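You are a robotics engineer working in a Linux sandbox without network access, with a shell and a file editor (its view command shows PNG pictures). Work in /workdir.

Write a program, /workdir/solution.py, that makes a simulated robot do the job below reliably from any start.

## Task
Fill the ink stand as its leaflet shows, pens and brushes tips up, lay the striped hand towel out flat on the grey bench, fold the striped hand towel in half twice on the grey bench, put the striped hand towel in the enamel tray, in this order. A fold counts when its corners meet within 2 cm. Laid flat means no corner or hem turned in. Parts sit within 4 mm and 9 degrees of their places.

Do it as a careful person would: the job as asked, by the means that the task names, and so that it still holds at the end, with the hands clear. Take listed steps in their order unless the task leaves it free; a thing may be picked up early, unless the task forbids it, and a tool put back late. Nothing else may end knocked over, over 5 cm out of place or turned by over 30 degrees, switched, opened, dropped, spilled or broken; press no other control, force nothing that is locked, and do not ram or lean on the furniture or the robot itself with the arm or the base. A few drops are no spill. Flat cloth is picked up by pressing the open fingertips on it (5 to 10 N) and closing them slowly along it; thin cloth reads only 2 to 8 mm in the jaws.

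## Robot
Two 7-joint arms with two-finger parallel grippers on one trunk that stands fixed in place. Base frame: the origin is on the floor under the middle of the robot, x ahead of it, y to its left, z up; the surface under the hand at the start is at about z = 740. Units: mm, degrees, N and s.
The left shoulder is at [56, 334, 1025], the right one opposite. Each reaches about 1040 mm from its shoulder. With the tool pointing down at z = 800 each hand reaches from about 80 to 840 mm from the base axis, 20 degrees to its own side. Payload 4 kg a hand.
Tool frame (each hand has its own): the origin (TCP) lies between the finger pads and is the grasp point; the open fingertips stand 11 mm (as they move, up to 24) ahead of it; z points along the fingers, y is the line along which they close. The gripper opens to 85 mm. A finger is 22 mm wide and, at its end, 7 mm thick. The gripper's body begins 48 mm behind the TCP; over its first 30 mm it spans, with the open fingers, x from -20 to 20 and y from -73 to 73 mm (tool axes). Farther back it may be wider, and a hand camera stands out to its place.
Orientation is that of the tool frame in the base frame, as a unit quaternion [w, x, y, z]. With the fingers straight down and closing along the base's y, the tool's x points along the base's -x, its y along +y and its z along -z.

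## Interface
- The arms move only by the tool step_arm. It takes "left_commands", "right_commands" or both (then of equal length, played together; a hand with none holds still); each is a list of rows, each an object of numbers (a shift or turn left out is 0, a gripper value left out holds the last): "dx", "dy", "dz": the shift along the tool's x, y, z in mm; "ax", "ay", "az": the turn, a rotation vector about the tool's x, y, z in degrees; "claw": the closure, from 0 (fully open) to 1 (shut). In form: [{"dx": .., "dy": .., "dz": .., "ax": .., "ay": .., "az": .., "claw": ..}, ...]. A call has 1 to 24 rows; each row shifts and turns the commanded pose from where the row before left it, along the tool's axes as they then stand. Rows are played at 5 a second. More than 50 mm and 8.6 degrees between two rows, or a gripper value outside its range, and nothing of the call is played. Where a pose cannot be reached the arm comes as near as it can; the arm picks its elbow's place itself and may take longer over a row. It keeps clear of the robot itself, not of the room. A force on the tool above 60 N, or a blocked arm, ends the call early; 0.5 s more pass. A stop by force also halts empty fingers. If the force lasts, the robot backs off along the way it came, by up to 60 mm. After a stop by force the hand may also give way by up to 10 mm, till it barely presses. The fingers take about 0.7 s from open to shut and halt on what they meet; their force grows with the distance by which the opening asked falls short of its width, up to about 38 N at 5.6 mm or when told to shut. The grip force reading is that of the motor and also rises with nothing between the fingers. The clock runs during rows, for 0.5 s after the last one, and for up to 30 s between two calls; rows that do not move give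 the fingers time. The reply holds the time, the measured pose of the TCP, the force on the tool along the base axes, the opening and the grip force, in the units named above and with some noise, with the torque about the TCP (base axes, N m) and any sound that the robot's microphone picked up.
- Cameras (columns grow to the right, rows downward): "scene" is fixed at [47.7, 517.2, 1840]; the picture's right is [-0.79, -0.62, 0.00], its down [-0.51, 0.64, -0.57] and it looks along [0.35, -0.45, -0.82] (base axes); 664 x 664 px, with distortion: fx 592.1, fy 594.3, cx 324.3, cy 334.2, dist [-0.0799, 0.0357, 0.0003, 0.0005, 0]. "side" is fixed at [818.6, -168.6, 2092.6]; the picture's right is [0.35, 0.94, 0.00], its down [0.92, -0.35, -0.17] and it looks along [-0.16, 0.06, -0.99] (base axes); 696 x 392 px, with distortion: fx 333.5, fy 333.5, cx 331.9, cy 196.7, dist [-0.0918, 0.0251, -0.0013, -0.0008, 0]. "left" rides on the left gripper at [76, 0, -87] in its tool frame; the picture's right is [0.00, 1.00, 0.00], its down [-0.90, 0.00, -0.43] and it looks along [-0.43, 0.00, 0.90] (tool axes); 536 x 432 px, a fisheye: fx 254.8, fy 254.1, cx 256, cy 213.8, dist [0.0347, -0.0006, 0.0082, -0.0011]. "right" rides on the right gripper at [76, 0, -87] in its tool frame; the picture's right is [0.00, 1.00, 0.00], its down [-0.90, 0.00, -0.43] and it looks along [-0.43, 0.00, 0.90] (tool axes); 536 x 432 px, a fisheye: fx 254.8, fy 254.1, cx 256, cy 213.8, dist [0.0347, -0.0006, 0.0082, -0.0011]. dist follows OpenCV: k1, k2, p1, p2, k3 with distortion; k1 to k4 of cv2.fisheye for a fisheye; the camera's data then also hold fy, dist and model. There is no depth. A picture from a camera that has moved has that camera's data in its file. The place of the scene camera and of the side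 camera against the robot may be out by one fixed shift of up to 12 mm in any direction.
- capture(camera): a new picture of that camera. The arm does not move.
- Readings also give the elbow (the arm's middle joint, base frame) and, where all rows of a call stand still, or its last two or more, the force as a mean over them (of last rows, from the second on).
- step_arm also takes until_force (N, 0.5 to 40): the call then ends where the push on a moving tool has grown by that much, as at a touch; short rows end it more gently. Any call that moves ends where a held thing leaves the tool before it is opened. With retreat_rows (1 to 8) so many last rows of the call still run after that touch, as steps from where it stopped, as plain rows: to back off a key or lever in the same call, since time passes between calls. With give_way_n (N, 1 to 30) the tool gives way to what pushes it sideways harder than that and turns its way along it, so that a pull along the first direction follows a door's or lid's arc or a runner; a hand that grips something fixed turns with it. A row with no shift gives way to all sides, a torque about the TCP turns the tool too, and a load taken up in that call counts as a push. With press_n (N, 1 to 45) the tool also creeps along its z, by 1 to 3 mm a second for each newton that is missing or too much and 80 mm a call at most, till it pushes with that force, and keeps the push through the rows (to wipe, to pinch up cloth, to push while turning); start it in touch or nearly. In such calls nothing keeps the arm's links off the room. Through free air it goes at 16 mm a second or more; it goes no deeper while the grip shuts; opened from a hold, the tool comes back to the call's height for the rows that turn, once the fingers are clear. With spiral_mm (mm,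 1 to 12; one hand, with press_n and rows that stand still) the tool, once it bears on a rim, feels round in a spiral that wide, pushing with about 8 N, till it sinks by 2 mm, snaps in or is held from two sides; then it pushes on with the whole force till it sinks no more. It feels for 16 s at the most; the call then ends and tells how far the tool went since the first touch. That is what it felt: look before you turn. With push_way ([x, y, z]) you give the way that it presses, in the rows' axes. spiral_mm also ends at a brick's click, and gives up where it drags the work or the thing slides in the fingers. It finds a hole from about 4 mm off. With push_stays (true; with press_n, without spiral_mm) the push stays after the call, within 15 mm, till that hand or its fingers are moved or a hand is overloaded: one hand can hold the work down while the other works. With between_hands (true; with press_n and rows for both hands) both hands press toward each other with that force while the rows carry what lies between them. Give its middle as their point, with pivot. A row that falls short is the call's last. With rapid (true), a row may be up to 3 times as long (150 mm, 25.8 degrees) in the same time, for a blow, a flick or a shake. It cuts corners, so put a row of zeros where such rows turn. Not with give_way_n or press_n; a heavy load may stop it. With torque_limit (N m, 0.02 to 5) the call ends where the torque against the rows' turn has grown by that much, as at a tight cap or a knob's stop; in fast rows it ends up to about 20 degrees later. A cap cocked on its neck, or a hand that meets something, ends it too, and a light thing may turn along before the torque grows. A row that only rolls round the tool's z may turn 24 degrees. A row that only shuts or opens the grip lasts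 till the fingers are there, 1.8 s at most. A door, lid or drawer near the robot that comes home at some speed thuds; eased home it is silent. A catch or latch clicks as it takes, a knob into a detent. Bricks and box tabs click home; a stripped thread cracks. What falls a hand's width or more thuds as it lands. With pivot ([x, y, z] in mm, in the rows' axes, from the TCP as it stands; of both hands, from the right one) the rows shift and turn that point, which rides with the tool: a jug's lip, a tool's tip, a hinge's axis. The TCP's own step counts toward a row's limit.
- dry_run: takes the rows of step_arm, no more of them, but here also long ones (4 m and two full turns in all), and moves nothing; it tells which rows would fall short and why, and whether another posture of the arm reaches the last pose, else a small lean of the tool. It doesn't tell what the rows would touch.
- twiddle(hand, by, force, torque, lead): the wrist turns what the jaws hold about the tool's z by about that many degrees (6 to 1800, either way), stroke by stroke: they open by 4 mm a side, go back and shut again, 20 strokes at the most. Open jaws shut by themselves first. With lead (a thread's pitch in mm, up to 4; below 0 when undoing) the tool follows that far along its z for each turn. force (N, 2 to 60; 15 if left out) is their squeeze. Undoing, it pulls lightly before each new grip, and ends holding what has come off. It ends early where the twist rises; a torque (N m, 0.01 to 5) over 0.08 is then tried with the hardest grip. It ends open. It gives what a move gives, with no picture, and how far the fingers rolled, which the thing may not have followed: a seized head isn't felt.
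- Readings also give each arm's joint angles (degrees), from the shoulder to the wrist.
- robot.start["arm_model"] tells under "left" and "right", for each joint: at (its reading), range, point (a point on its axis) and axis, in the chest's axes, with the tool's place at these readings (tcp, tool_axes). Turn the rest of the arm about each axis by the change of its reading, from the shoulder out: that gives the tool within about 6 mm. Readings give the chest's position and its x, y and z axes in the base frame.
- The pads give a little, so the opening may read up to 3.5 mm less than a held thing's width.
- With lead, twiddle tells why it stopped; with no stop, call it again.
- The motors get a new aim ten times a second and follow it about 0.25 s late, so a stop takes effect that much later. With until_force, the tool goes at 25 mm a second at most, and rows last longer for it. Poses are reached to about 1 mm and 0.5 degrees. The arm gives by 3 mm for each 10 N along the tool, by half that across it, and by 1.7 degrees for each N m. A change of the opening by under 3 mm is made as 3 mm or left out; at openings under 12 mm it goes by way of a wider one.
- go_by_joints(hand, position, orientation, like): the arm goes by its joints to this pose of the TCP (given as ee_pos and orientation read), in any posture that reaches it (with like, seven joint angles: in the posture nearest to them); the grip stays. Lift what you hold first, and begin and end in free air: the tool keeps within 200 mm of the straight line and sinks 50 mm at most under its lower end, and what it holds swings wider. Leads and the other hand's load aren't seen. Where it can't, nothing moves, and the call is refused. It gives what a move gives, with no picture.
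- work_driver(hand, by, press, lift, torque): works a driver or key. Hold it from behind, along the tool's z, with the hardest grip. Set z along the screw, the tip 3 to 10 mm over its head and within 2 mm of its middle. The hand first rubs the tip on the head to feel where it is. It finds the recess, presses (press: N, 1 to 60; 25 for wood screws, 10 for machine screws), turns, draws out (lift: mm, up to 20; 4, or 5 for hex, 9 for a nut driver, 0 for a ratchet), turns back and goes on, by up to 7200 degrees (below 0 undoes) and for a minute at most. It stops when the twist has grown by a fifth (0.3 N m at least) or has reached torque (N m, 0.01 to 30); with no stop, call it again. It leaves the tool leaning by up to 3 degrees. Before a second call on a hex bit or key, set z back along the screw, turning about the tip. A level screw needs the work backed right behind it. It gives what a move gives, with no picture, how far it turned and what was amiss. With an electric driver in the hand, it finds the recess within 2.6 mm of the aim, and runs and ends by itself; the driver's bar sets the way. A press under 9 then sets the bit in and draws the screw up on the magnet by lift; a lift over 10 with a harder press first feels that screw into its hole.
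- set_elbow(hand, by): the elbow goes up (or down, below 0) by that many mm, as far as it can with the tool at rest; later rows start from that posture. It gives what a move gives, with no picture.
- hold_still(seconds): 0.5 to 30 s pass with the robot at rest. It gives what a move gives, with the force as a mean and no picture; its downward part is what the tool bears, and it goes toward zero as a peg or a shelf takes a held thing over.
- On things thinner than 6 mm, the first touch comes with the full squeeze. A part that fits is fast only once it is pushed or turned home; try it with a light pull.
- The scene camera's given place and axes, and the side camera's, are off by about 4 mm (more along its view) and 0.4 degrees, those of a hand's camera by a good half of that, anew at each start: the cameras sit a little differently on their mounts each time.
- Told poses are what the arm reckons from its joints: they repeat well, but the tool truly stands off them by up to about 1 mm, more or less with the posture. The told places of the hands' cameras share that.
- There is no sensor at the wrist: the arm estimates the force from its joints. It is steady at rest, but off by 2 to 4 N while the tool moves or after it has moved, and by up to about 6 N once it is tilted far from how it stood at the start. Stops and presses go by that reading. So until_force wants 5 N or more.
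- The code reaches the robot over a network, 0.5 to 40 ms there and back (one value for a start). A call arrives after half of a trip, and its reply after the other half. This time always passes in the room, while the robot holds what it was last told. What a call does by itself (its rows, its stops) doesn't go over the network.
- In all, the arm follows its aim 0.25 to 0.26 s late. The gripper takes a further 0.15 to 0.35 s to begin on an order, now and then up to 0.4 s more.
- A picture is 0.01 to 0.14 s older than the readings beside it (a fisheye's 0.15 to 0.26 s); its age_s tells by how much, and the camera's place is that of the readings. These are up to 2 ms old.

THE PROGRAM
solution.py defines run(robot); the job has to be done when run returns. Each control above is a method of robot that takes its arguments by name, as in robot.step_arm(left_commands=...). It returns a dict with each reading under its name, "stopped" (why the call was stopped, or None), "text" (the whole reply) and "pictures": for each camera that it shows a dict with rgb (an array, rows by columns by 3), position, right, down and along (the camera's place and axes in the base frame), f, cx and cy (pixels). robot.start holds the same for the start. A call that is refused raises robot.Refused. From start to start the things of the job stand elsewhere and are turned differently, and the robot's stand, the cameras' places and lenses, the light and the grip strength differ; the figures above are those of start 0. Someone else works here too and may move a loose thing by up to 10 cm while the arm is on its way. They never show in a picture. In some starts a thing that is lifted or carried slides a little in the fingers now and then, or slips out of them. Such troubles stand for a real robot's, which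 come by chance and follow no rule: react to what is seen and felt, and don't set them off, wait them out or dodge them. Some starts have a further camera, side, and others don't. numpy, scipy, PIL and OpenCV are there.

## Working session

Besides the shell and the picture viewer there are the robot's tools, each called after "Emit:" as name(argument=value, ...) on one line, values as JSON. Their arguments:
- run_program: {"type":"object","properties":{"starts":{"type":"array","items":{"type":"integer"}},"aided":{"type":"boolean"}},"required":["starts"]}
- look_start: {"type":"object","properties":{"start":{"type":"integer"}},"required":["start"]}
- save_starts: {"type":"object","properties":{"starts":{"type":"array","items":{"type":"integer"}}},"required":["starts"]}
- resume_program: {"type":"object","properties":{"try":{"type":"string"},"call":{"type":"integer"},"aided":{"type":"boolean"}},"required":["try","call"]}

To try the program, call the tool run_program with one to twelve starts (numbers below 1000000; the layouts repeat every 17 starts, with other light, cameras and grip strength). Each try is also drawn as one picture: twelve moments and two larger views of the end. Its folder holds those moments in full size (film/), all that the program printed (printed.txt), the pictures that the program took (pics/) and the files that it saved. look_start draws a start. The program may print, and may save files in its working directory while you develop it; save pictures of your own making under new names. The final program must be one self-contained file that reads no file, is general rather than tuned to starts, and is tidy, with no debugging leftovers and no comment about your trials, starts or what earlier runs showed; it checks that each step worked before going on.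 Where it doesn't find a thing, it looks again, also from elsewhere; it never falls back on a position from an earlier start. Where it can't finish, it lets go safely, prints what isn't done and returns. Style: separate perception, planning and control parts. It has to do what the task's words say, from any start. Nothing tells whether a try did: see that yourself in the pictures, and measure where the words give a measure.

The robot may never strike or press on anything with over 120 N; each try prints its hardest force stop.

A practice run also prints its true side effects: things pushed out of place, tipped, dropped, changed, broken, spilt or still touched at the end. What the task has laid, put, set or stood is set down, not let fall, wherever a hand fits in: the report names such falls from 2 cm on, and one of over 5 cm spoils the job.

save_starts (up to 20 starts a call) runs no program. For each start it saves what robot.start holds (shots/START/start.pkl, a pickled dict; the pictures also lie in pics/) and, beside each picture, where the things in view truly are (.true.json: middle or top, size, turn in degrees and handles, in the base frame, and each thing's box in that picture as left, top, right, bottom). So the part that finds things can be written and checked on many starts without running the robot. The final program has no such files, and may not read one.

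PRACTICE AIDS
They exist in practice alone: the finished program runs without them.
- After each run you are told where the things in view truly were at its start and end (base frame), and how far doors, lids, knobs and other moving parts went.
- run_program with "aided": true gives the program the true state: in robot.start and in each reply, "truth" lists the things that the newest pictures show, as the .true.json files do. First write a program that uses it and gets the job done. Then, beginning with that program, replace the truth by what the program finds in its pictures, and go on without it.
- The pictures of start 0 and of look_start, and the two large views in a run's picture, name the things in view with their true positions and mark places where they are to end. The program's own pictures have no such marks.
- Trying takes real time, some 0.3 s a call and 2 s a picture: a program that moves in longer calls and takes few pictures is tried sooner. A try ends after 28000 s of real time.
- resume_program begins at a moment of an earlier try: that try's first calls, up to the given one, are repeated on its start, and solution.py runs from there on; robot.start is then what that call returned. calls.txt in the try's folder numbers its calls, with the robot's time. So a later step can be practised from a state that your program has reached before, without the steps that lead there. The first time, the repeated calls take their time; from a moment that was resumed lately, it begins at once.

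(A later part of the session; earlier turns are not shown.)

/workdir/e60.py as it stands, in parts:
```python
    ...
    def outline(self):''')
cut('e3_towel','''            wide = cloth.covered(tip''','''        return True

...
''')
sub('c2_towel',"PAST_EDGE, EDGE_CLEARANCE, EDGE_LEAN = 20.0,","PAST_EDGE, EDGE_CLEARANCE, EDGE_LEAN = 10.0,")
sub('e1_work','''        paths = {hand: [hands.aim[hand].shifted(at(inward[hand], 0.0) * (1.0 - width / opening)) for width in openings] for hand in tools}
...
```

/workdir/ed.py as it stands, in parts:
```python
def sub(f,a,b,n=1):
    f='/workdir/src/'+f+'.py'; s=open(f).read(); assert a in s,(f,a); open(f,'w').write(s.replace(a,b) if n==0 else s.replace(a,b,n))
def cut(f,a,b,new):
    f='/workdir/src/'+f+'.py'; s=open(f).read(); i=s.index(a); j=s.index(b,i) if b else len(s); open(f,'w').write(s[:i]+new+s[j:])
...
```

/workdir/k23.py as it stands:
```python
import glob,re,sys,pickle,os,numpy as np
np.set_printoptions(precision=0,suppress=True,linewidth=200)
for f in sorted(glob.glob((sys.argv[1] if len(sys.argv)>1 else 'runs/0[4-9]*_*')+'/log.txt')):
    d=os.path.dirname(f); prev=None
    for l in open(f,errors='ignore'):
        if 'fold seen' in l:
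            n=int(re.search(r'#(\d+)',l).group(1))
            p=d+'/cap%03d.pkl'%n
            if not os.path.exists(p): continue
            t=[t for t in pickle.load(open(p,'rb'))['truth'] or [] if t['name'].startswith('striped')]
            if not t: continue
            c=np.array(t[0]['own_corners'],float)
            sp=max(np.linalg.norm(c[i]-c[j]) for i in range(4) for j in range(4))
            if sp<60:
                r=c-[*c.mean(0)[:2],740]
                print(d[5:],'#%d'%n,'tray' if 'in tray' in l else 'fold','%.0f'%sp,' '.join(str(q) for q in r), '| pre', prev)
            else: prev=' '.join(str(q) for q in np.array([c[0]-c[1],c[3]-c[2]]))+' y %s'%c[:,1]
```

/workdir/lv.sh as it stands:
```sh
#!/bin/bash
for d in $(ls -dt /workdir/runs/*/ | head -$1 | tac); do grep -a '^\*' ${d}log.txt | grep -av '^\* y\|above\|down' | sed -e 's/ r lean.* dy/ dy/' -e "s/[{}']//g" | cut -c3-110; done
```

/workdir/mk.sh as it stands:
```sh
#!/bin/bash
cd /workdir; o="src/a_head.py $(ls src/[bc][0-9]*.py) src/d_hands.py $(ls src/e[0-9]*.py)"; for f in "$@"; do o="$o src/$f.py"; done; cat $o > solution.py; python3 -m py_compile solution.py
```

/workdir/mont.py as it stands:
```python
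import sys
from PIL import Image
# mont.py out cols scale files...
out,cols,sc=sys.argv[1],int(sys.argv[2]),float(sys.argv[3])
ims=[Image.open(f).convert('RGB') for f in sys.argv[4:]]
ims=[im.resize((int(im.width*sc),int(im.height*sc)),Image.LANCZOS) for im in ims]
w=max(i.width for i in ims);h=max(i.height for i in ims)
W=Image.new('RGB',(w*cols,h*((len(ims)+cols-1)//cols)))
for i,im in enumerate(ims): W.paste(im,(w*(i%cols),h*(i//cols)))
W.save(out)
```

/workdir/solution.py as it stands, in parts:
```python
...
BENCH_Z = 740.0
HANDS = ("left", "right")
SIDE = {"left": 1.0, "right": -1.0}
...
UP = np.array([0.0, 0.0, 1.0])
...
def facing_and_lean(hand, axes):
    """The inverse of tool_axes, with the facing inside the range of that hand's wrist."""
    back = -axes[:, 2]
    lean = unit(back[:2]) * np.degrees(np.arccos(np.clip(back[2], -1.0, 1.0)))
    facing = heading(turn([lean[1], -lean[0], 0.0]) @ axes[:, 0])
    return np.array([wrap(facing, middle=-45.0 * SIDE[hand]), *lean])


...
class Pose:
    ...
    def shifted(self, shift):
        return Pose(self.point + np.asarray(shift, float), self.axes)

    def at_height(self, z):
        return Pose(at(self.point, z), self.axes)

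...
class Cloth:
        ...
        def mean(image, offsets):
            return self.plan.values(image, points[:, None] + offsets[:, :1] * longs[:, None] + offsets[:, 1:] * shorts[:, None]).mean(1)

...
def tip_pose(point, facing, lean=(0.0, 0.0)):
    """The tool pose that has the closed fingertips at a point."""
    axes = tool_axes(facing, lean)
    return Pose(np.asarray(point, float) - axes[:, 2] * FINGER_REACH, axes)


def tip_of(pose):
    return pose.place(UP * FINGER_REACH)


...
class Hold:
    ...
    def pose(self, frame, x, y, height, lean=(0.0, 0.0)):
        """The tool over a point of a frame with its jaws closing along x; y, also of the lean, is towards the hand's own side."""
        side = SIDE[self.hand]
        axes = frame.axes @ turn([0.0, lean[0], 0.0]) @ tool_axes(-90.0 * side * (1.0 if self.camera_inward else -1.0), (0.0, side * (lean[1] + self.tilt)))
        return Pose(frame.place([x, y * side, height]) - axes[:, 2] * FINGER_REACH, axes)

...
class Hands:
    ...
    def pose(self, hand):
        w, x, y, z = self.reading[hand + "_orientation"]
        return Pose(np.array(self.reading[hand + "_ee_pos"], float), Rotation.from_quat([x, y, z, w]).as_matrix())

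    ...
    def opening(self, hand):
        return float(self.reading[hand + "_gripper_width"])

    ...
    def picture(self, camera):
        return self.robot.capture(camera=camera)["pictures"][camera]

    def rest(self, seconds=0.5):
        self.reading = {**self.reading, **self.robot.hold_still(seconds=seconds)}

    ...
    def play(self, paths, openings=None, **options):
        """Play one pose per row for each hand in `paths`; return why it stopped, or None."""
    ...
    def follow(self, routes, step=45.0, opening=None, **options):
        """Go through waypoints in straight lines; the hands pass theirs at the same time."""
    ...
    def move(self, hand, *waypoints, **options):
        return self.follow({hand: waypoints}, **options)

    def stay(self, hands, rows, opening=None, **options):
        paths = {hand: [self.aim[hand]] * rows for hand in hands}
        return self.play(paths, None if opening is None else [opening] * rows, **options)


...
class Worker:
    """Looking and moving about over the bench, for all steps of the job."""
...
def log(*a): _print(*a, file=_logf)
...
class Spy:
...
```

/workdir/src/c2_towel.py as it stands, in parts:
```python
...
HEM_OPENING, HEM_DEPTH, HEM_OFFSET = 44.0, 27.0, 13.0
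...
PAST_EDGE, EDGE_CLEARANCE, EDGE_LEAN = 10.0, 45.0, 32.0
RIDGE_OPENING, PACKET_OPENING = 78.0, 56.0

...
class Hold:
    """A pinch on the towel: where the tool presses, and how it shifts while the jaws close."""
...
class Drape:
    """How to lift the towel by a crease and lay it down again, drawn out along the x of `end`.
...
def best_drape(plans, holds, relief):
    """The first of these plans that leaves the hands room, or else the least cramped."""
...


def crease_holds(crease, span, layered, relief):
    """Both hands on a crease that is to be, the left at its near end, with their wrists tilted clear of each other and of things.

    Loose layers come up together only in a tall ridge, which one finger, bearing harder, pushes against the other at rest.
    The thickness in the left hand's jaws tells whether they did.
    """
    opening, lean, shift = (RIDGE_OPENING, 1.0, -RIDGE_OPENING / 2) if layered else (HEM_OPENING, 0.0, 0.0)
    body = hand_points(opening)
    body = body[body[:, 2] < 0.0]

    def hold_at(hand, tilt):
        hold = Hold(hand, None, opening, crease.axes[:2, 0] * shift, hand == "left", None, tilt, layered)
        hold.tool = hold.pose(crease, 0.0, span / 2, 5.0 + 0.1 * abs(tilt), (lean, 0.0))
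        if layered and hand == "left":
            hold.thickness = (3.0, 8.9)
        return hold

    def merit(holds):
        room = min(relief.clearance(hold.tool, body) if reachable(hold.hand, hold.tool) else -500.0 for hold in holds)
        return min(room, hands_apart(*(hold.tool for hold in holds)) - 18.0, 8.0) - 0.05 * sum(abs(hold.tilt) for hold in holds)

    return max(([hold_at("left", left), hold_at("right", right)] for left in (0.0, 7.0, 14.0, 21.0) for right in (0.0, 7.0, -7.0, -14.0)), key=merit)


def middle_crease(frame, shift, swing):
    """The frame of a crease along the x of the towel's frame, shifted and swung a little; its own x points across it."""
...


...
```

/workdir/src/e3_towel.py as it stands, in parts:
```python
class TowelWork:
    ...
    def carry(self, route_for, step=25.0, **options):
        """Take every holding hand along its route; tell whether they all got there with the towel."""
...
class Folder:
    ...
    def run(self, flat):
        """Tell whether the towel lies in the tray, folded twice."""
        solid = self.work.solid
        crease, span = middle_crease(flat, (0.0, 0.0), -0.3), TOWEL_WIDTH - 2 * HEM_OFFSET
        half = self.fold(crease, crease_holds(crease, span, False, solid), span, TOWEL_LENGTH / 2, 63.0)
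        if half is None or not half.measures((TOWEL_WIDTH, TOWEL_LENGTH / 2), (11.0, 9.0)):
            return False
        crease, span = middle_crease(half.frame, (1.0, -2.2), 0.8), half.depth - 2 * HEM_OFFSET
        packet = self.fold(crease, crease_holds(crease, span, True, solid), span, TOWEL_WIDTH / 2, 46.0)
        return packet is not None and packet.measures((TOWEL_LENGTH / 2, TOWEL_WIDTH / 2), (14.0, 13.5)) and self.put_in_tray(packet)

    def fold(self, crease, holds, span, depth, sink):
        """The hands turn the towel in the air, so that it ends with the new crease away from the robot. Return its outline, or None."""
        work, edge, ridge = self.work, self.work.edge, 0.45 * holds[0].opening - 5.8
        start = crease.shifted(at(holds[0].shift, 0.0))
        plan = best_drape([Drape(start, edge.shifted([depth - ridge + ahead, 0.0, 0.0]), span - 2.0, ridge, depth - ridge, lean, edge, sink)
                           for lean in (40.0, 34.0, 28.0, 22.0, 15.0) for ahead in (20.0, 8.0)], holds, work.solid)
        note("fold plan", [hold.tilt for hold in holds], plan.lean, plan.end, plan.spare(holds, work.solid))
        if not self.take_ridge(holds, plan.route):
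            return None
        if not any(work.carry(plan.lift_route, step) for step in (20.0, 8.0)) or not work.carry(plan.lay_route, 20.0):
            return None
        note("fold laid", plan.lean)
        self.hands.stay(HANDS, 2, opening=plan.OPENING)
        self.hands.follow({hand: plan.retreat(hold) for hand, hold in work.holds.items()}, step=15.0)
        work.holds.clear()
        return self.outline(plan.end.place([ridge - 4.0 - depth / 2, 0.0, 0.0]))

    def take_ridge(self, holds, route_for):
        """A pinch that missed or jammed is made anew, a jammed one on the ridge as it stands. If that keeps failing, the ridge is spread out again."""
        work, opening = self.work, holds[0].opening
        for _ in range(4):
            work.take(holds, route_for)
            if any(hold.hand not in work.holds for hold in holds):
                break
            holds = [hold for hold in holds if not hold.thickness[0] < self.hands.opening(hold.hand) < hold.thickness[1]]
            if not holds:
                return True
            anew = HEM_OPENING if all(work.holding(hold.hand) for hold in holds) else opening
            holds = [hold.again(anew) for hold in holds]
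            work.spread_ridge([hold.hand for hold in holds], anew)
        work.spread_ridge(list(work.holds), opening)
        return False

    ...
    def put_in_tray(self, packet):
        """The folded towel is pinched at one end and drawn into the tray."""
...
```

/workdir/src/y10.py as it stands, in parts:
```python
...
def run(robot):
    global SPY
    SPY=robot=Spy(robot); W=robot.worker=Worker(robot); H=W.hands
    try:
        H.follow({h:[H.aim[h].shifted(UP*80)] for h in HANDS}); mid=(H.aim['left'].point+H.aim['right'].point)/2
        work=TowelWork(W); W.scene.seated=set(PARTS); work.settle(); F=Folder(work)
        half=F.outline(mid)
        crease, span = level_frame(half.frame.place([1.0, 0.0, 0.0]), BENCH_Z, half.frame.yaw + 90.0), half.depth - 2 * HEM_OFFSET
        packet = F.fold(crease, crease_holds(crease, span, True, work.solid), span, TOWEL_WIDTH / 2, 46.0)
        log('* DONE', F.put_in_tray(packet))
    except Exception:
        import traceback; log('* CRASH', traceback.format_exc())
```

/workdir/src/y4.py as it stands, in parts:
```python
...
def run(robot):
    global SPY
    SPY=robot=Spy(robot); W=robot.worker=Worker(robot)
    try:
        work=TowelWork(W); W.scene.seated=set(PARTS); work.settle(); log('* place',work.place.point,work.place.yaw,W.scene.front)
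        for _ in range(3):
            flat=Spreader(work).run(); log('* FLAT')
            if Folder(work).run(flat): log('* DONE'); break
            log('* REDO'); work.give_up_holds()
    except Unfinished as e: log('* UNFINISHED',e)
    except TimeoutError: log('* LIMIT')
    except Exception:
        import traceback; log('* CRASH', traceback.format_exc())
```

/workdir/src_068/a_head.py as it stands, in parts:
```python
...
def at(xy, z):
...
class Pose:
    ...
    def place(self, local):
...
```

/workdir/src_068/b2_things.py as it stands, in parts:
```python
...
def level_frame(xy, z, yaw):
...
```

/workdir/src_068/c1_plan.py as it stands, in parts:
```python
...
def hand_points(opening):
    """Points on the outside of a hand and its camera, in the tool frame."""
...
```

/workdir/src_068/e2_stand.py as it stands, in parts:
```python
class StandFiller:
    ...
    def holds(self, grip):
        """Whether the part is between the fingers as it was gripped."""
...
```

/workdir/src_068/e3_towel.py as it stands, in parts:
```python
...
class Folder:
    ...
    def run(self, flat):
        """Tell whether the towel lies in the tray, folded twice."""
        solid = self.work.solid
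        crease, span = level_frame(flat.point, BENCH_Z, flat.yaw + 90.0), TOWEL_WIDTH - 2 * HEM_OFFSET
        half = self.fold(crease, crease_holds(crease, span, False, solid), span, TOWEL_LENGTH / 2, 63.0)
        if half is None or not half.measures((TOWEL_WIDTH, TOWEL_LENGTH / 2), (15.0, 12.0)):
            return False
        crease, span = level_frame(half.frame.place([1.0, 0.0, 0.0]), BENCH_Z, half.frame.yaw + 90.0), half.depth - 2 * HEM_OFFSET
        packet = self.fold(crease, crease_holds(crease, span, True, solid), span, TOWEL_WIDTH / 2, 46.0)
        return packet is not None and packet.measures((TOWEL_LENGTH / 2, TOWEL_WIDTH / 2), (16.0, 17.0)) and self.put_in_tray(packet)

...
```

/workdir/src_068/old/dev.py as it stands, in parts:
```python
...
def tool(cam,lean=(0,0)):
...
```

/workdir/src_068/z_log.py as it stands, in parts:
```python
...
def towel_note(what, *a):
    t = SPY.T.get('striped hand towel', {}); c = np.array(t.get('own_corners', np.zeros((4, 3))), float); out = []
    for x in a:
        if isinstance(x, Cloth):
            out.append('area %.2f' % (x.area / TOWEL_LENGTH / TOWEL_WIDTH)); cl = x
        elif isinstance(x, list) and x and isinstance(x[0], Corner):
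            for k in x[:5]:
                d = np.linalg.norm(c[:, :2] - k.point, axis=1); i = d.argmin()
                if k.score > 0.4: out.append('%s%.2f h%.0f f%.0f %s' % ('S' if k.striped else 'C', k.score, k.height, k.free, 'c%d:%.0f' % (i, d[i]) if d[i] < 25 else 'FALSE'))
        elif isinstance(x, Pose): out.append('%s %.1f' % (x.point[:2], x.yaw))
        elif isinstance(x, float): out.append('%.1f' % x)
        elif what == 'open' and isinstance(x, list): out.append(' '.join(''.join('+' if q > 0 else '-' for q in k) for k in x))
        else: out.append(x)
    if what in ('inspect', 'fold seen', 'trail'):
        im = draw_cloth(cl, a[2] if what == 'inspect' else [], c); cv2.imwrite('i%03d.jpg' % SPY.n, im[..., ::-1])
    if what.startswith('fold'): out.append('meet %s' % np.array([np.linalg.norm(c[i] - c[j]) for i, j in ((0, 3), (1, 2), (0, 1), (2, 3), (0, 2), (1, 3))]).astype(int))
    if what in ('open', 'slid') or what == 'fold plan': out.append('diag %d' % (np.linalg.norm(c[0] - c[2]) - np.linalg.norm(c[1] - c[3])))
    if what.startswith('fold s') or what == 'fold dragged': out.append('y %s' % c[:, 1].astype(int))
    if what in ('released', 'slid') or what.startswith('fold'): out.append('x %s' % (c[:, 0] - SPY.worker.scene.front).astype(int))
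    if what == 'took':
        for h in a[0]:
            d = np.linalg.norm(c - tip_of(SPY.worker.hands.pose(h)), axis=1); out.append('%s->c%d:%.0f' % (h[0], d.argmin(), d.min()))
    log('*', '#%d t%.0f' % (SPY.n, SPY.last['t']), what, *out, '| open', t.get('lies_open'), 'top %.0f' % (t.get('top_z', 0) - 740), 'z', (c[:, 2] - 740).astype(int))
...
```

```bash
cd /workdir && for s in 12 63 80 79 151; do echo "== $s"; grep -a 'fold plan' runs/073_start$s/log.txt | sed -n 2p | cut -c1-90; n=$(grep -an 'fold plan' runs/073_start$s/log.txt | sed -n 2p | cut -d: -f1); tail -n +$n runs/073_start$s/log.txt | grep -av '^\*' | head -16 | grep -a 'press_n\| 1 \[' | cut -c1-140; done; python3 - <<'EOF'
import glob,cv2,numpy as np
ims=[]
for s,n in ((12,136),(63,128),(80,122),(79,166)):
    im=cv2.imread(f'/workdir/runs/073_start{s}/i{n:03d}.jpg'); h,w=im.shape[:2]; ims.append(cv2.resize(im[h//2-110:h//2+110,w//2-130:w//2+130],None,fx=1.8,fy=1.8,interpolation=cv2.INTER_CUBIC))
cv2.imwrite('/workdir/v/a.jpg',np.vstack([np.hstack(ims[:2]),np.hstack(ims[2:])]))
EOF
```

```text
== 12
* #120 t241 fold plan [0.0, 7.0] 40.0 [ 360.7 -150.1] 0.0 23.2 meet [258 258   4   3 255 2
  #124 t252 L 1 [ 271.6 -158.4  843.8] w78.0 g0 F [ 1.3 -0.7  0.2]  
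  #126 t258 L 7 [ 271.9 -159.1  756.2] w78.8 g4 F [-0.7  0.5  8.5] {'press_n': 9.0} 
  #126 t258 R 7 [ 428.6 -154.7  755.2] w79.2 g4 F [0.8 0.8 8. ] {'press_n': 9.0} 
  #127 t261 L 12 [ 273.9 -198.5  767.1] w7.6 g40 F [1.6 2.8 7.6] {'press_n': 9.0} 
  #127 t261 R 12 [ 430.1 -193.7  766.3] w6.8 g16 F [-0.3  3.7  8.6] {'press_n': 9.0} 
  #128 t262 L 1 [ 272.6 -196.7  772.6] w7.6 g40 F [-0.3 -0.1 -1.8]  
  #128 t262 R 1 [ 429.  -195.8  773.8] w6.8 g15 F [ 0.   0.4 -0.6]  
== 63
* #111 t240 fold plan [0.0, 7.0] 40.0 [ 368.7 -147. ] 0.0 23.2 meet [255 257   4   4 254 2
  #115 t252 L 1 [ 285.2 -150.5  845. ] w77.9 g0 F [1.1 0.3 0.5]  
  #117 t257 L 7 [ 285.9 -150.9  756.2] w79.2 g3 F [-1.8 -0.2  9.2] {'press_n': 9.0} 
  #117 t257 R 7 [ 441.9 -145.5  754.7] w79.6 g4 F [-1.2 -0.8  8.5] {'press_n': 9.0} 
  #118 t260 L 12 [ 288.3 -189.6  767.6] w4.8 g21 F [0.8 0.6 9.9] {'press_n': 9.0} 
  #118 t260 R 12 [ 443.7 -182.7  766.1] w6.1 g25 F [1.2 1.  8.5] {'press_n': 9.0} 
  #119 t261 L 1 [ 286.5 -188.5  773.4] w4.8 g21 F [ 0.8 -1.5  0.6]  
  #119 t261 R 1 [ 443.  -185.7  773.8] w6.1 g24 F [-0.3 -0.4 -0.6]  
  #121 t268 L 1 [214.9 -71.6 900.9] w4.8 g20 F [ 2.1 -0.1 -1.4]  
  #121 t268 R 1 [ 218.3 -226.3  900.3] w5.7 g23 F [ 1.   0.1 -0.5]  
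== 80
* #108 t222 fold plan [0.0, 7.0] 40.0 [ 370.7 -141.8] 0.0 23.2 meet [256 258   3   2 256 2
  #112 t234 L 7 [ 288.5 -136.5  756.6] w78.8 g1 F [-0.8 -0.1  4.7] {'press_n': 9.0} 
  #112 t234 R 7 [ 441.7 -133.9  755.4] w79.2 g3 F [0.5 1.  8. ] {'press_n': 9.0} 
  #113 t237 L 12 [ 290.  -175.8  766.9] w3.5 g32 F [-0.9  2.5  8.4] {'press_n': 9.0} 
  #113 t237 R 12 [ 443.5 -173.8  766.2] w3.2 g32 F [-0.6  0.5  9.1] {'press_n': 9.0} 
  #114 t238 L 1 [ 288.2 -175.4  773.4] w3.5 g32 F [-0.5 -0.3  0.9]  
  #114 t238 R 1 [ 442.2 -174.7  774.2] w2.8 g32 F [ 0.5 -0.8  0.8]  
== 79
* #152 t337 fold plan [0.0, 7.0] 40.0 [ 320.7 -101.2] 0.0 23.2 meet [256 258   4   4 254 2
  #156 t350 L 7 [240.6 -99.2 756.4] w78.4 g3 F [1.5 0.  8.1] {'press_n': 9.0} 
  #156 t350 R 7 [394.6 -97.8 757.3] w78.4 g2 F [-0.6 -1.1  4.5] {'press_n': 9.0} 
  #157 t353 L 12 [ 241.9 -138.1  766.7] w4.8 g6 F [1.  2.6 9.8] {'press_n': 9.0} 
  #157 t353 R 12 [ 395.5 -136.6  766.8] w3.5 g41 F [-1.   0.5  9.6] {'press_n': 9.0} 
  #158 t354 L 1 [ 240.2 -136.9  774.2] w4.8 g6 F [ 1.8 -0.1  0.8]  
  #158 t354 R 1 [ 394.9 -137.5  775.1] w3.5 g41 F [-2.2 -0.4 -0.8]  
== 151
* #100 t209 fold plan [0.0, 7.0] 40.0 [418.7 -39.2] 0.0 23.2 meet [257 258   1   3 259 256
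  #104 t219 L 1 [337.5 -34.3 844.3] w78.0 g0 F [0.9 0.2 0.8]  
  #106 t225 L 7 [337.8 -34.5 757.1] w78.0 g1 F [-0.6  0.3  2.5] {'press_n': 9.0} 
  #106 t225 R 7 [493.8 -34.6 754.8] w80.5 g4 F [-1.1  1.5  8.4] {'press_n': 9.0} 
  #107 t228 L 12 [337.9 -73.3 766.4] w5.5 g19 F [-0.1  2.7  8.8] {'press_n': 9.0} 
  #107 t228 R 12 [495.2 -72.8 766.4] w3.9 g26 F [-1.1  3.9  9. ] {'press_n': 9.0} 
  #108 t229 L 1 [337.1 -73.6 774. ] w5.5 g18 F [-0.4  0.7  0.7]  
  #108 t229 R 1 [493.3 -75.5 772.8] w3.7 g25 F [-1.5  1.6 -1.1]  
```

View /workdir/v/a.jpg

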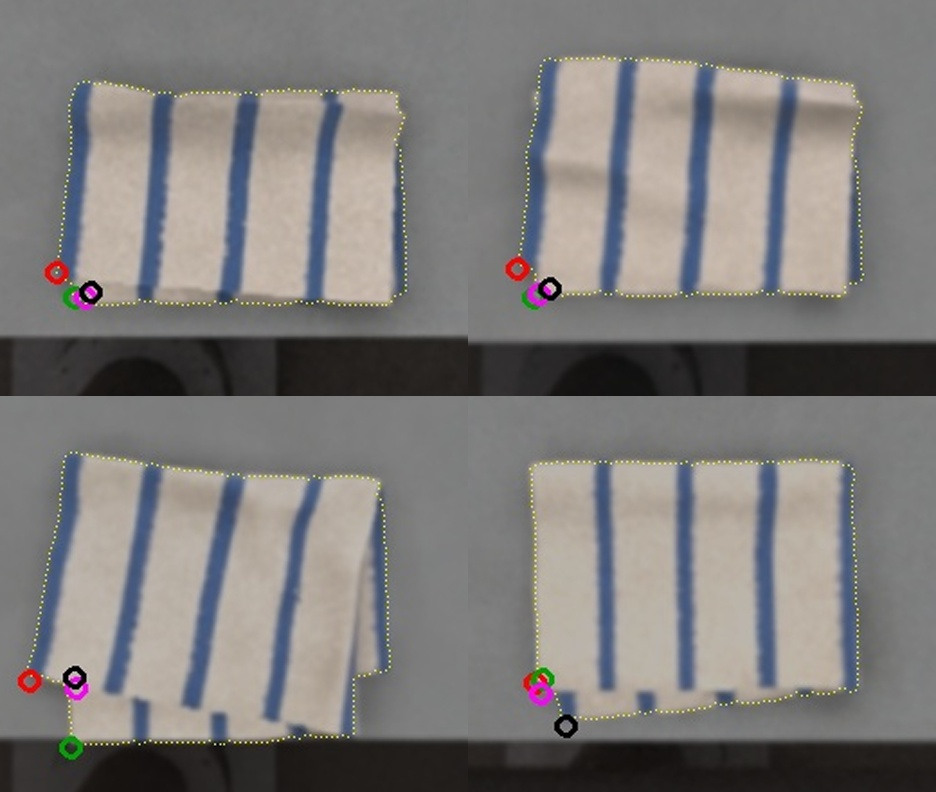

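```bash
cd /workdir && for r in 063 064 065 066 067 068; do grep -a '^\*' runs/${r}_*/log.txt | grep -av '^\* y\|above' | sed -e 's/ r lean.* dy/ dy/' -e "s/[{}']//g" | cut -c3-130; done; for s in 12 29 45 63 79 80 83 97 151; do n=$(grep -an 'fold plan' runs/062_start$s/log.txt | sed -n 2p | cut -d: -f1); echo -n "$s: "; tail -n +$n runs/062_start$s/log.txt | grep -av '^\*' | head -16 | grep -a 'L.*press_n' | cut -c11-75 | tr '\n' '|'; echo; done
```

```text
V tilt: 0.0, press: 9.0, op: 78.0, step: 6.1, level: 0, dy: 0.0, split: 0
down l lean [0.23, 0.23] F 1.3 Tx -0.14 w 78.9 dy [0 0 0 0]
pressed l lean [-0.23, 0.12] F 11.2 Tx 0.15 w 71.3 dy [5 5 4 4]
closed  l lean [-0.34, 0.23] F 8.4 Tx 0.09 w 5.3 dy [34 26 14 34]
up l lean [-0.23, 0.23] F -0.7 Tx 0.00 w 4.8 dy [34 27 11 32]
hi l lean [-0.34, 0.23] F 0.1 Tx 0.08 w 4.8 dy [69 63 47 68]
V tilt: 1.0, press: 9.0, op: 78.0, step: 6.1, level: 0, dy: 0.0, split: 0
down l lean [-0.01, -0.8] F 1.0 Tx -0.03 w 78.9 dy [0 0 0 0]
pressed l lean [-0.01, -0.57] F 4.9 Tx -0.19 w 79.6 dy [0 0 0 1]
closed  l lean [-0.12, -0.69] F 8.4 Tx -0.05 w 5.3 dy [36 31 29 32]
up l lean [0.11, -0.92] F -0.5 Tx 0.09 w 5.3 dy [34 29 27 32]
hi l lean [0.11, -0.92] F 0.4 Tx 0.14 w 5.3 dy [64 61 57 62]
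V tilt: -1.0, press: 9.0, op: 78.0, step: 6.1, level: 0, dy: 0.0, split: 0
down l lean [-0.1, 1.15] F 1.2 Tx -0.14 w 78.9 dy [0 0 0 0]
pressed l lean [-0.22, 0.57] F 7.9 Tx 0.10 w 79.1 dy [0 0 0 1]
closed  l lean [-0.1, 1.26] F 8.8 Tx -0.03 w 4.8 dy [36 34 16 32]
up l lean [0.13, 1.14] F 0.3 Tx -0.02 w 4.8 dy [33 30 15 32]
hi l lean [0.24, 1.14] F -0.2 Tx -0.05 w 4.8 dy [65 64 51 69]
V tilt: 0.0, press: 14.0, op: 70.0, step: 6.1, level: 0, dy: 0.0, split: 0
down l lean [0.23, 0.23] F 1.4 Tx 0.21 w 70.8 dy [0 0 0 0]
pressed l lean [-0.11, 0.12] F 13.6 Tx 0.11 w 72.0 dy [1 0 0 0]
closed  l lean [-0.23, 0.23] F 15.9 Tx 0.25 w 3.9 dy [32 26 12 34]
up l lean [0.0, 0.11] F 0.5 Tx 0.07 w 3.7 dy [32 26 11 33]
hi l lean [0.12, 0.11] F -0.2 Tx -0.04 w 3.7 dy [64 59 37 60]
V tilt: 0.0, press: 9.0, op: 70.0, step: 6.1, level: 0, dy: 0.0, split: 0, side: -1, pre: 0
pressed l lean [-0.11, 0.46] F 8.8 Tx 0.35 w 72.0 dy [3 3 0 1]
closed  l lean [-0.34, 0.12] F 10.1 Tx -0.17 w 4.8 dy [68 63  3  4]
up l lean [-0.0, 0.0] F -0.4 Tx 0.04 w 4.4 dy [68 63 -1  5]
V tilt: 2.3, press: 9.0, op: 78.0, step: 6.1, level: 0, dy: 0.0, split: 6, side: 0, pre: 0
pressed l lean [-0.13, -1.37] F 7.0 Tx -0.52 w 79.1 dy [1 0 0 1]
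closed  l lean [-0.36, -1.83] F 9.8 Tx 0.25 w 68.3 dy [ 7  6 12 13]
closed  l lean [-0.14, -2.29] F 10.6 Tx 0.08 w 56.8 dy [13 12 19 19]
closed stopped in row 2 (right hand): the held thing left the tool; the commanded pose is now the measured one l lean [-0.14, -2
closed  l lean [-0.14, -2.06] F 9.1 Tx -0.06 w 31.3 dy [23 21 26 26]
closed  l lean [-0.25, -1.95] F 8.6 Tx 0.17 w 19.6 dy [25 21 30 31]
closed  l lean [-0.37, -2.52] F 10.5 Tx 0.35 w 4.4 dy [31 26 38 39]
up l lean [-0.14, -2.63] F -0.1 Tx 0.18 w 3.9 dy [32 27 33 38]
12: 9 L 7 [ 272.1 -155.5  755.4] w79.2 g5 F [-0.4  1.8  9.9] {'press_|9 L 12 [ 274.2 -155.7  766.7] w6.0 g7 F [2. 2. 9.] {'press_n': 9.|
29: 2 L 7 [ 284.9 -141.1  756.8] w74.2 g10 F [-1.   4.9 15.5] {'press|1 L 12 [ 286.1 -142.   766.5] w6.4 g8 F [ 2.  -0.6  8.2] {'press_|
45: 3 L 7 [ 234.1 -104.4  754.7] w80.2 g4 F [-0.3  1.7 10. ] {'press_|3 L 12 [ 235.1 -105.8  766.1] w5.3 g5 F [0.7 0.1 9. ] {'press_n':|
63: 9 L 7 [ 289.9 -144.5  755.7] w79.6 g3 F [-0.9  0.3  9.8] {'press_|0 L 12 [ 290.5 -145.2  766.7] w6.7 g7 F [0.9 1.  8.8] {'press_n':|
79: 0 L 7 [237.2 -97.3 755.9] w78.7 g3 F [-1.1  0.8  9.2] {'press_n':|0 L 12 [238.  -98.2 766.7] w5.8 g6 F [1.  0.4 8. ] {'press_n': 9.|
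80:  L 7 [ 288.9 -141.6  755.5] w80.0 g3 F [-1.3  2.9  9.1] {'press_n| L 12 [ 290.2 -141.7  766.9] w6.0 g5 F [ 0.6 -1.2  8.9] {'press_n|
83: 4 L 7 [336.5 -38.3 757.8] w72.9 g6 F [ 0.5  0.6 12.6] {'press_n':|3 L 12 [336.8 -39.1 766.9] w5.1 g5 F [ 0.7 -0.6  9. ] {'press_n':|
97: 8 L 7 [ 279.6 -145.5  756.1] w78.4 g4 F [0.  1.3 9.3] {'press_n':|8 L 12 [ 281.5 -146.   766.8] w5.6 g8 F [ 2.4 -0.4  8.9] {'press_|
151:  L 7 [335.8 -32.4 755.9] w79.1 g1 F [-0.6  0.8  4.5] {'press_n': | L 12 [337.6 -32.2 766.5] w4.8 g5 F [0.1 0.8 8.7] {'press_n': 9.0|
```

```bash
cd /workdir && cp -r src src_073 && cat > src/y9.py <<'EOF'

def corners(): return np.array(SPY.T['striped hand towel']['own_corners'], float)
def run(robot):
    global SPY
    SPY=robot=Spy(robot); W=robot.worker=Worker(robot); H=W.hands
    v={**dict(tilt=0.,press=9.,op=78.,step=6.1,dy=0.,split=0,first=0),**V}; log('* V',v)
    H.rest(); H.picture('left'); c0=corners()
    def say(w):
        r=H.reading; c=corners()
        log('*',w,*['%s F %.1f w %.1f z %.1f'%(h[0],r[h+'_wrist_force'][2],H.opening(h),H.pose(h).point[2]) for h in HANDS],'dy',((c-c0)[:,1]*-np.sign(c0[:,1]-c0[:,1].mean())).astype(int),'dx',(c-c0)[:,0].astype(int))
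    tools={}
    for h in HANDS:
        f=facing_and_lean(h,H.pose(h).axes); lean=np.round(f[1:]/7.)*7.+[0,v['tilt']*-SIDE[h]]
        tip=tip_of(H.pose(h)); tools[h]=tip_pose((tip[0],tip[1]+v['dy'],BENCH_Z+5.),f[0],lean)
    def gather(op,names,split):
        H.follow({h:[tools[h].shifted(UP*8)] for h in names},opening=op)
        H.follow({h:[tools[h]] for h in names},until_force=10.); H.stay(names,7,press_n=v['press']); say('pressed'); s0=dict(H.aim)
        ops=[*np.linspace(op,14.,int((op-14.)/v['step'])+2)[1:],0.]
        for part in np.array_split(ops,split or 1):
            s=H.play({h:[s0[h].at_height(H.aim[h].point[2]) for w in part] for h in names},list(part),press_n=v['press']); say('closed %s'%(s or '')[:20])
    if v['first']:
        gather(v['op'],['right'],0); H.move('right',H.aim['right'].shifted(UP*v['first'])); H.rest(); H.picture('left'); say('tent'); gather(v['op'],['left'],v['split'])
    else: gather(v['op'],HANDS,v['split'])
    H.follow({h:[H.aim[h].shifted(UP*12)] for h in HANDS}); say('up'); H.rest(); H.picture('left')
EOF
cat > tv.sh <<'EOF'
#!/bin/bash
cd /workdir; ./mk.sh z_log ${2:-y9}; echo "V=dict($1)" >> solution.py
EOF
./tv.sh "first=45.,split=4"
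```

```text
(no output)
```

Emit:
resume_program(try="062_start151", call=91, aided=true)

```text
start 151: the program ran to its end; ended at 224 s after 19 calls; force stops 0; side effects: studio towel is still touched; picture: runs/074_start151/film.png
truly, at the start (base frame, mm): ink stand middle [677.0, -92.0, 753.0], turned -103.0 degrees; black ink bottle middle [648.0, 216.0, 776.0], turned -166.0 degrees; red ink bottle middle [654.0, 301.0, 776.0], turned 132.0 degrees; blue ink bottle middle [670.0, 128.0, 767.0], turned 129.0 degrees; rinsing pot middle [595.0, 82.0, 766.0], turned 118.0 degrees; green dip pen middle [452.0, 270.0, 764.0], turned -1.0 degrees; orange dip pen middle [366.0, 270.0, 764.0], turned -1.0 degrees; purple ink brush middle [495.0, 269.0, 764.0], turned -1.0 degrees; yellow ink brush middle [409.0, 270.0, 764.0], turned -1.0 degrees; striped hand towel middle [549.0, -81.0, 761.0], its own corners [[499.0, -171.0, 743.0], [492.0, -28.0, 741.0], [521.0, -72.0, 787.0], [620.0, -167.0, 778.0]], 26% lying open; grey bench top [686.0, -66.0, 740.0], turned -90.0 degrees; towel tray top [484.0, -349.0, 744.0], turned -89.0 degrees; pen board middle [498.0, 269.0, 749.0], turned -91.0 degrees; enamel tray middle [484.0, -349.0, 752.0], turned -89.0 degrees
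truly, at the end (base frame, mm): ink stand middle [677.0, -92.0, 753.0], turned -103.0 degrees; black ink bottle middle [648.0, 216.0, 776.0], turned -166.0 degrees; red ink bottle middle [654.0, 301.0, 776.0], turned 132.0 degrees; blue ink bottle middle [670.0, 128.0, 767.0], turned 129.0 degrees; rinsing pot middle [609.0, 80.0, 766.0], turned 118.0 degrees; green dip pen middle [452.0, 270.0, 764.0], turned -1.0 degrees; orange dip pen middle [366.0, 270.0, 764.0], turned -1.0 degrees; purple ink brush middle [495.0, 269.0, 764.0], turned -1.0 degrees; yellow ink brush middle [409.0, 270.0, 764.0], turned -1.0 degrees; striped hand towel middle [418.0, -32.0, 758.0], its own corners [[346.0, 64.0, 741.0], [346.0, 59.0, 741.0], [340.0, -126.0, 741.0], [338.0, -114.0, 742.0]], 34% lying open; grey bench top [686.0, -66.0, 740.0], turned -90.0 degrees; towel tray top [484.0, -349.0, 744.0], turned -89.0 degrees; pen board middle [498.0, 269.0, 749.0], turned -91.0 degrees; enamel tray middle [484.0, -349.0, 752.0], turned -89.0 degrees; ink stand leaflet middle [911.0, -45.0, 873.0], turned -101.0 degrees
```

```bash
cd /workdir && R=$(ls -d runs/074*); grep -a '^\*' $R/log.txt | cut -c1-200; python3 mont.py v/a.jpg 2 1.3 $(ls $R/pics/*left.png | tail -2)
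```

```text
* V {'tilt': 0.0, 'press': 9.0, 'op': 78.0, 'step': 6.1, 'dy': 0.0, 'split': 4, 'first': 45.0}
* pressed l F 2.4 w 78.9 z 844.6 r F 9.3 w 80.0 z 755.0 dy [0 0 0 0] dx [0 0 0 0]
* closed  l F 2.5 w 78.9 z 844.7 r F 10.2 w 4.8 z 766.4 dy [0 0 3 4] dx [23 21 26 25]
* tent l F 2.3 w 78.9 z 844.6 r F -0.7 w 4.8 z 804.6 dy [ 7  6 10 11] dx [30 28 35 33]
* pressed l F 4.2 w 79.1 z 755.9 r F -0.7 w 4.8 z 804.7 dy [ 7  6 10 10] dx [30 29 35 34]
* closed  l F 11.8 w 60.0 z 761.0 r F -0.7 w 4.8 z 804.8 dy [16 16 18 19] dx [27 25 32 31]
* closed  l F 9.8 w 42.1 z 764.4 r F -0.8 w 4.8 z 804.8 dy [24 25 28 28] dx [23 21 27 26]
* closed  l F 10.3 w 25.3 z 766.0 r F -0.8 w 4.8 z 804.8 dy [32 33 38 38] dx [18 17 22 21]
* closed  l F 9.3 w 11.3 z 766.5 r F -0.7 w 4.8 z 804.7 dy [38 38 40 43] dx [13 13 20 18]
* up l F 0.9 w 10.8 z 774.5 r F -1.0 w 4.8 z 816.8 dy [33 32 40 44] dx [20 20 21 18]
```

View /workdir/v/a.jpg

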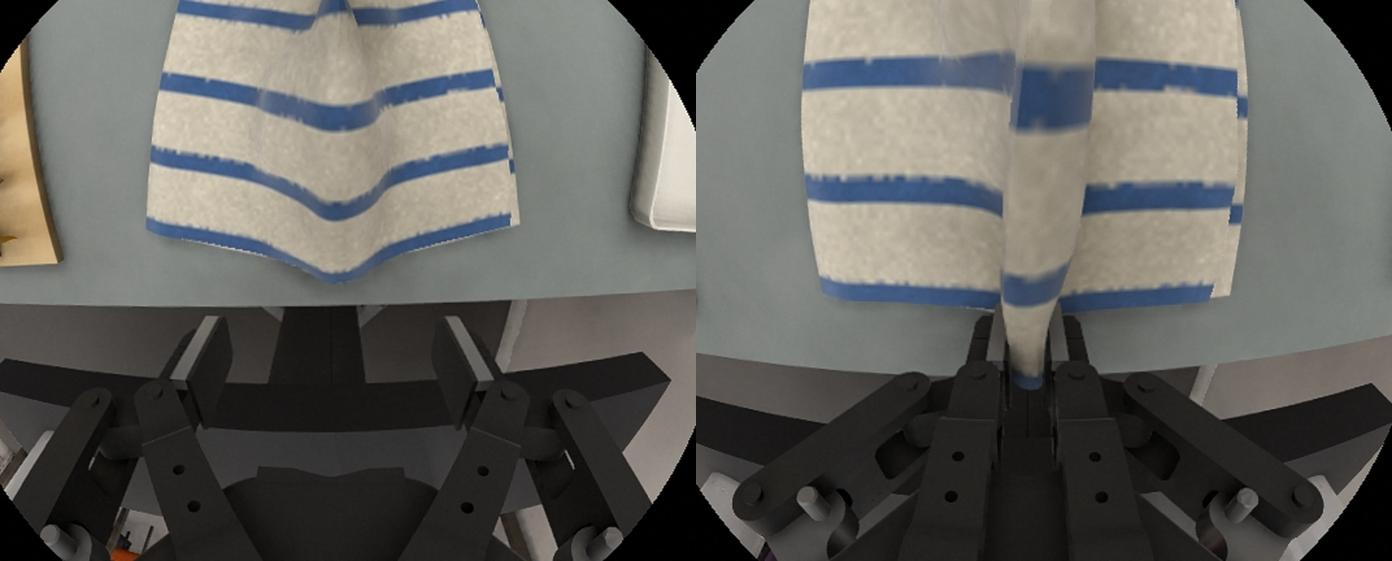

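```bash
cd /workdir && cat > e.py <<'EOF'
from ed import *
sub('c2_towel','''RIDGE_OPENING, PACKET_OPENING = 78.0, 56.0''','''RIDGE_OPENINGS, PACKET_OPENING = {"left": 70.0, "right": 78.0}, 56.0
TENT_HEIGHT, TENT_INSET = 35.0, 12.0''')
cut('c2_towel','def crease_holds','    def merit(holds)','''def crease_holds(crease, span, layered, relief):
    """Both hands on a crease that is to be, the left at its near end, with their wrists tilted clear of each other and of things.

    Two layers need a taller ridge; the thickness in the left hand's jaws tells whether both are in it.
    """
    body = hand_points(RIDGE_OPENINGS["right"] if layered else HEM_OPENING)
    body = body[body[:, 2] < 0.0]

    def hold_at(hand, tilt):
        hold = Hold(hand, None, RIDGE_OPENINGS[hand] if layered else HEM_OPENING, np.zeros(2), hand == "left", None, tilt, layered)
        hold.tool = hold.pose(crease, 0.0, span / 2, 5.0 + 0.1 * abs(tilt), (-0.7 * layered, 0.0))
        if layered and hand == "left":
            hold.thickness = (3.0, 8.9)
        return hold

''')
sub('e3_towel','''middle_crease(half.frame, (1.0, -2.2), 0.8), half.depth - 2 * HEM_OFFSET''','''middle_crease(half.frame, (1.0 + TENT_INSET / 2, -1.5), 0.3), half.depth - 2 * HEM_OFFSET - TENT_INSET''')
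sub('e3_towel','''0.45 * holds[0].opening - 5.8
        start = crease.shifted(at(holds[0].shift, 0.0))
        plan = best_drape([Drape(start, edge''','''0.45 * holds[1].opening - 5.8
        plan = best_drape([Drape(crease, edge''')
sub('e3_towel','''        if not self.take_ridge(holds, plan.route):
''','''        if not (self.take_tent if holds[0].layered else self.take_ridge)(holds, plan.route):
''')
sub('e3_towel','''    def take_ridge(''','''    def take_tent(self, holds, route_for):
        """Loose layers slip when they are gathered. So the right hand first raises them together, from the end where they are joined."""
        left, right = holds
        return (self.take_ridge([right], route_for) and self.work.carry(lambda hold: [hold.tool.shifted(UP * TENT_HEIGHT)], 12.0)
                and self.take_ridge([left], route_for))

    def take_ridge(''')
sub('y10','''level_frame(half.frame.place([1.0, 0.0, 0.0]), BENCH_Z, half.frame.yaw + 90.0), half.depth - 2 * HEM_OFFSET''','''middle_crease(half.frame, (1.0 + TENT_INSET / 2, -1.5), 0.3), half.depth - 2 * HEM_OFFSET - TENT_INSET''')
sub('y10',"log('* DONE', F.put_in_tray(packet))","log('* DONE')")
sub('z_log',"""    if what == 'took':
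""","""    if what == 'took':
        out.append('lay %s %s' % ((c[0] - c[1]).astype(int), (c[3] - c[2]).astype(int)))
""")
EOF
python3 e.py; ./mk.sh z_log y10; python3 k11.py; grep -n "def towel_moved" -A10 src/b3_scene.py
```

```text
unused defs []
unused consts []
odd attrs ['_getframe', 'basename', 'co_name', 'f_code', 'f_locals', 'findall', 'format_exc', 'fun', 'getcwd', 'go_by_joints', 'hold_still', 'path', 'time', 'x']
46:    def towel_moved(self, place):
47-        """Till it is seen again, the towel is taken to lie about a place."""
48-        if self.towel is not None:
49-            self.bare |= grown(self.towel, 8) & self.bench
50-        self.towel = self.plan.inside(footprint(place, (200.0, 260.0)))
51-
52-    def seat_of(self, part, turned=0.0):
53-        return level_frame(self.stand.place(at(part.seat, 0.0)), SEAT_Z, self.stand.yaw + turned)
54-
55-
56-SURVEY_LOW, SURVEY_HIGH = (150.0, -860.0), (1000.0, 580.0)
```

Emit:
resume_program(try="062_start151", call=91, aided=true)

```text
start 151: the program ran to its end; ended at 269 s after 34 calls; force stops 0; side effects: none; picture: runs/075_start151/film.png
truly, at the start (base frame, mm): ink stand middle [677.0, -92.0, 753.0], turned -103.0 degrees; black ink bottle middle [648.0, 216.0, 776.0], turned -166.0 degrees; red ink bottle middle [654.0, 301.0, 776.0], turned 132.0 degrees; blue ink bottle middle [670.0, 128.0, 767.0], turned 129.0 degrees; rinsing pot middle [595.0, 82.0, 766.0], turned 118.0 degrees; green dip pen middle [452.0, 270.0, 764.0], turned -1.0 degrees; orange dip pen middle [366.0, 270.0, 764.0], turned -1.0 degrees; purple ink brush middle [495.0, 269.0, 764.0], turned -1.0 degrees; yellow ink brush middle [409.0, 270.0, 764.0], turned -1.0 degrees; striped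 hand towel middle [549.0, -81.0, 761.0], its own corners [[499.0, -171.0, 743.0], [492.0, -28.0, 741.0], [521.0, -72.0, 787.0], [620.0, -167.0, 778.0]], 26% lying open; grey bench top [686.0, -66.0, 740.0], turned -90.0 degrees; towel tray top [484.0, -349.0, 744.0], turned -89.0 degrees; pen board middle [498.0, 269.0, 749.0], turned -91.0 degrees; enamel tray middle [484.0, -349.0, 752.0], turned -89.0 degrees
truly, at the end (base frame, mm): ink stand middle [677.0, -92.0, 753.0], turned -103.0 degrees; black ink bottle middle [648.0, 216.0, 776.0], turned -166.0 degrees; red ink bottle middle [654.0, 301.0, 776.0], turned 132.0 degrees; blue ink bottle middle [670.0, 128.0, 767.0], turned 129.0 degrees; rinsing pot middle [609.0, 80.0, 766.0], turned 118.0 degrees; green dip pen middle [452.0, 270.0, 764.0], turned -1.0 degrees; orange dip pen middle [366.0, 270.0, 764.0], turned -1.0 degrees; purple ink brush middle [495.0, 269.0, 764.0], turned -1.0 degrees; yellow ink brush middle [409.0, 270.0, 764.0], turned -1.0 degrees; striped hand towel middle [388.0, -23.0, 744.0], its own corners [[330.0, 62.0, 741.0], [325.0, 60.0, 742.0], [322.0, 64.0, 744.0], [346.0, 64.0, 746.0]], 27% lying open; grey bench top [686.0, -66.0, 740.0], turned -90.0 degrees; towel tray top [484.0, -349.0, 744.0], turned -89.0 degrees; pen board middle [498.0, 269.0, 749.0], turned -91.0 degrees; enamel tray middle [484.0, -349.0, 752.0], turned -89.0 degrees
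```

```bash
cd /workdir && R=$(ls -d runs/075*); tail -n +12 $R/log.txt | cut -c1-170; python3 k23.py 'runs/075*'; python3 mont.py v/a.jpg 2 1.3 $(ls $R/pics/*right.png | tail -1)
```

```text
* #14 t214 fold seen area 0.51 [412.8 -33.4] -1.1 263.6 179.8 97.2 meet [255 257   6   8 263 249] y [  97   91 -166 -158] x [26 26 19 20] | open 0.52 top 7 z [1 1 1 3]
* #14 t214 fold plan [7.0, 7.0] 40.0 [418.7 -35. ] 0.0 23.2 meet [255 257   6   8 263 249] diag 14 x [26 26 19 20] | open 0.52 top 7 z [1 1 1 3]
  #15 t216 R 6 [494.1 -37.1 843.5] w78.0 g0 F [-1.2  0.9 -0.9]  
  #16 t219 R 2 [494.  -37.2 769.1] w78.0 g0 F [-1.7  2.   0.4] {'until_force': 10.0} 
  #17 t221 R 7 [493.  -36.7 754.8] w80.0 g4 F [-2.1 -0.3  9.2] {'press_n': 9.0} 
  #18 t231 R 12 [495.1 -36.6 765.9] w5.3 g3 F [-0.6  0.5  9.9] {'press_n': 9.0} 
  #19 t232 R 1 [492.7 -36.9 771.7] w4.8 g3 F [-0.2  1.8 -0.8]  
* #19 t232 took {'right': (4.8, None)} lay [1 6 1] [0 9 2] r->c3:189 | open 0.45 top 38 z [2 1 1 3]
  #20 t233 R 3 [494.4 -36.1 805.4] w4.8 g3 F [-0.3  1.7 -0.3]  
  #21 t237 L 13 [346.1 -34.1 844.4] w70.4 g0 F [-0.6 -0.8 -1.6]  
  #22 t240 L 2 [345.8 -34.3 769.5] w70.4 g0 F [-0.1 -0.3  3. ] {'until_force': 10.0} 
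  #23 t242 L 7 [347.1 -34.3 760. ] w70.4 g0 F [-0.8 -0.6  3.5] {'press_n': 9.0} 
  #24 t246 L 11 [347.6 -36.6 767.4] w4.4 g26 F [-0.6 -0.5  8.8] {'press_n': 9.0} 
  #25 t248 L 1 [346.8 -35.5 774.2] w3.9 g26 F [-0.7  0.9  1.4]  
* #25 t248 took {'left': (3.9, None)} lay [0 6 0] [ 0 12  1] l->c3:78 | open 0.35 top 70 z [1 1 1 2]
  #26 t253 L 24 [269.7  38.7 900.9] w3.9 g26 F [2.5 1.6 1.1]  
  #26 t253 R 24 [ 279.8 -106.4  902.8] w4.8 g2 F [-0.6  2.8  0. ]  
  #27 t254 L 1 [267.3  38.4 900.7] w3.9 g26 F [1.1 0.9 1.1]  
  #27 t254 R 1 [ 268.1 -107.4  902.4] w4.8 g2 F [-0.6  2.6 -0.3]  
  #28 t258 L 17 [433.3  38.4 775.1] w3.9 g26 F [-0.3  0.9  1.9]  
  #28 t258 R 17 [ 433.6 -107.6  776. ] w4.8 g3 F [-1.4  3.9 -1.2]  
* #28 t258 fold laid 40.0 meet [18  6  4 25  8 22] x [33 29 26 51] | open 0.23 top 43 z [1 2 4 6]
  #29 t259 L 2 [433.4  38.4 775. ] w22.1 g0 F [-0.1  0.9  2. ]  
  #29 t259 R 2 [ 433.8 -107.9  776.4] w22.1 g0 F [-0.9  4.1 -0.9]  
  #30 t261 L 7 [465.9  37.8 853.8] w22.1 g0 F [-0.7  0.6  0.1]  
  #30 t261 R 7 [ 466.4 -107.9  855.2] w21.6 g0 F [-1.3  2.8 -1.9]  
  #31 t264 L 13 [ 379.9  491.3 1078.7] w22.1 g0 F [-2.  -0.9  1.6]  
  #32 t268 R 15 [316.8 -34.7 990. ] w85.1 g0 F [ 0.3  0.6 -0.7]  
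  #34 cap right look_down<look_down wall 231
* #34 t269 fold seen area 0.26 [391.5 -22.5] 0.0 182.0 138.0 93.8 meet [16  5  5 24  8 21] y [62 60 64 64] x [30 25 22 46] | open 0.27 top 15 z [1 2 4 6]
* DONE
075_start151 #34 fold 24 [-1. -0.  1.] [-6. -2.  2.] [-9.  2.  4.] [15.  2.  6.] | pre [0. 6. 0.] [1. 8. 2.] y [  97.   91. -166. -158.]
```

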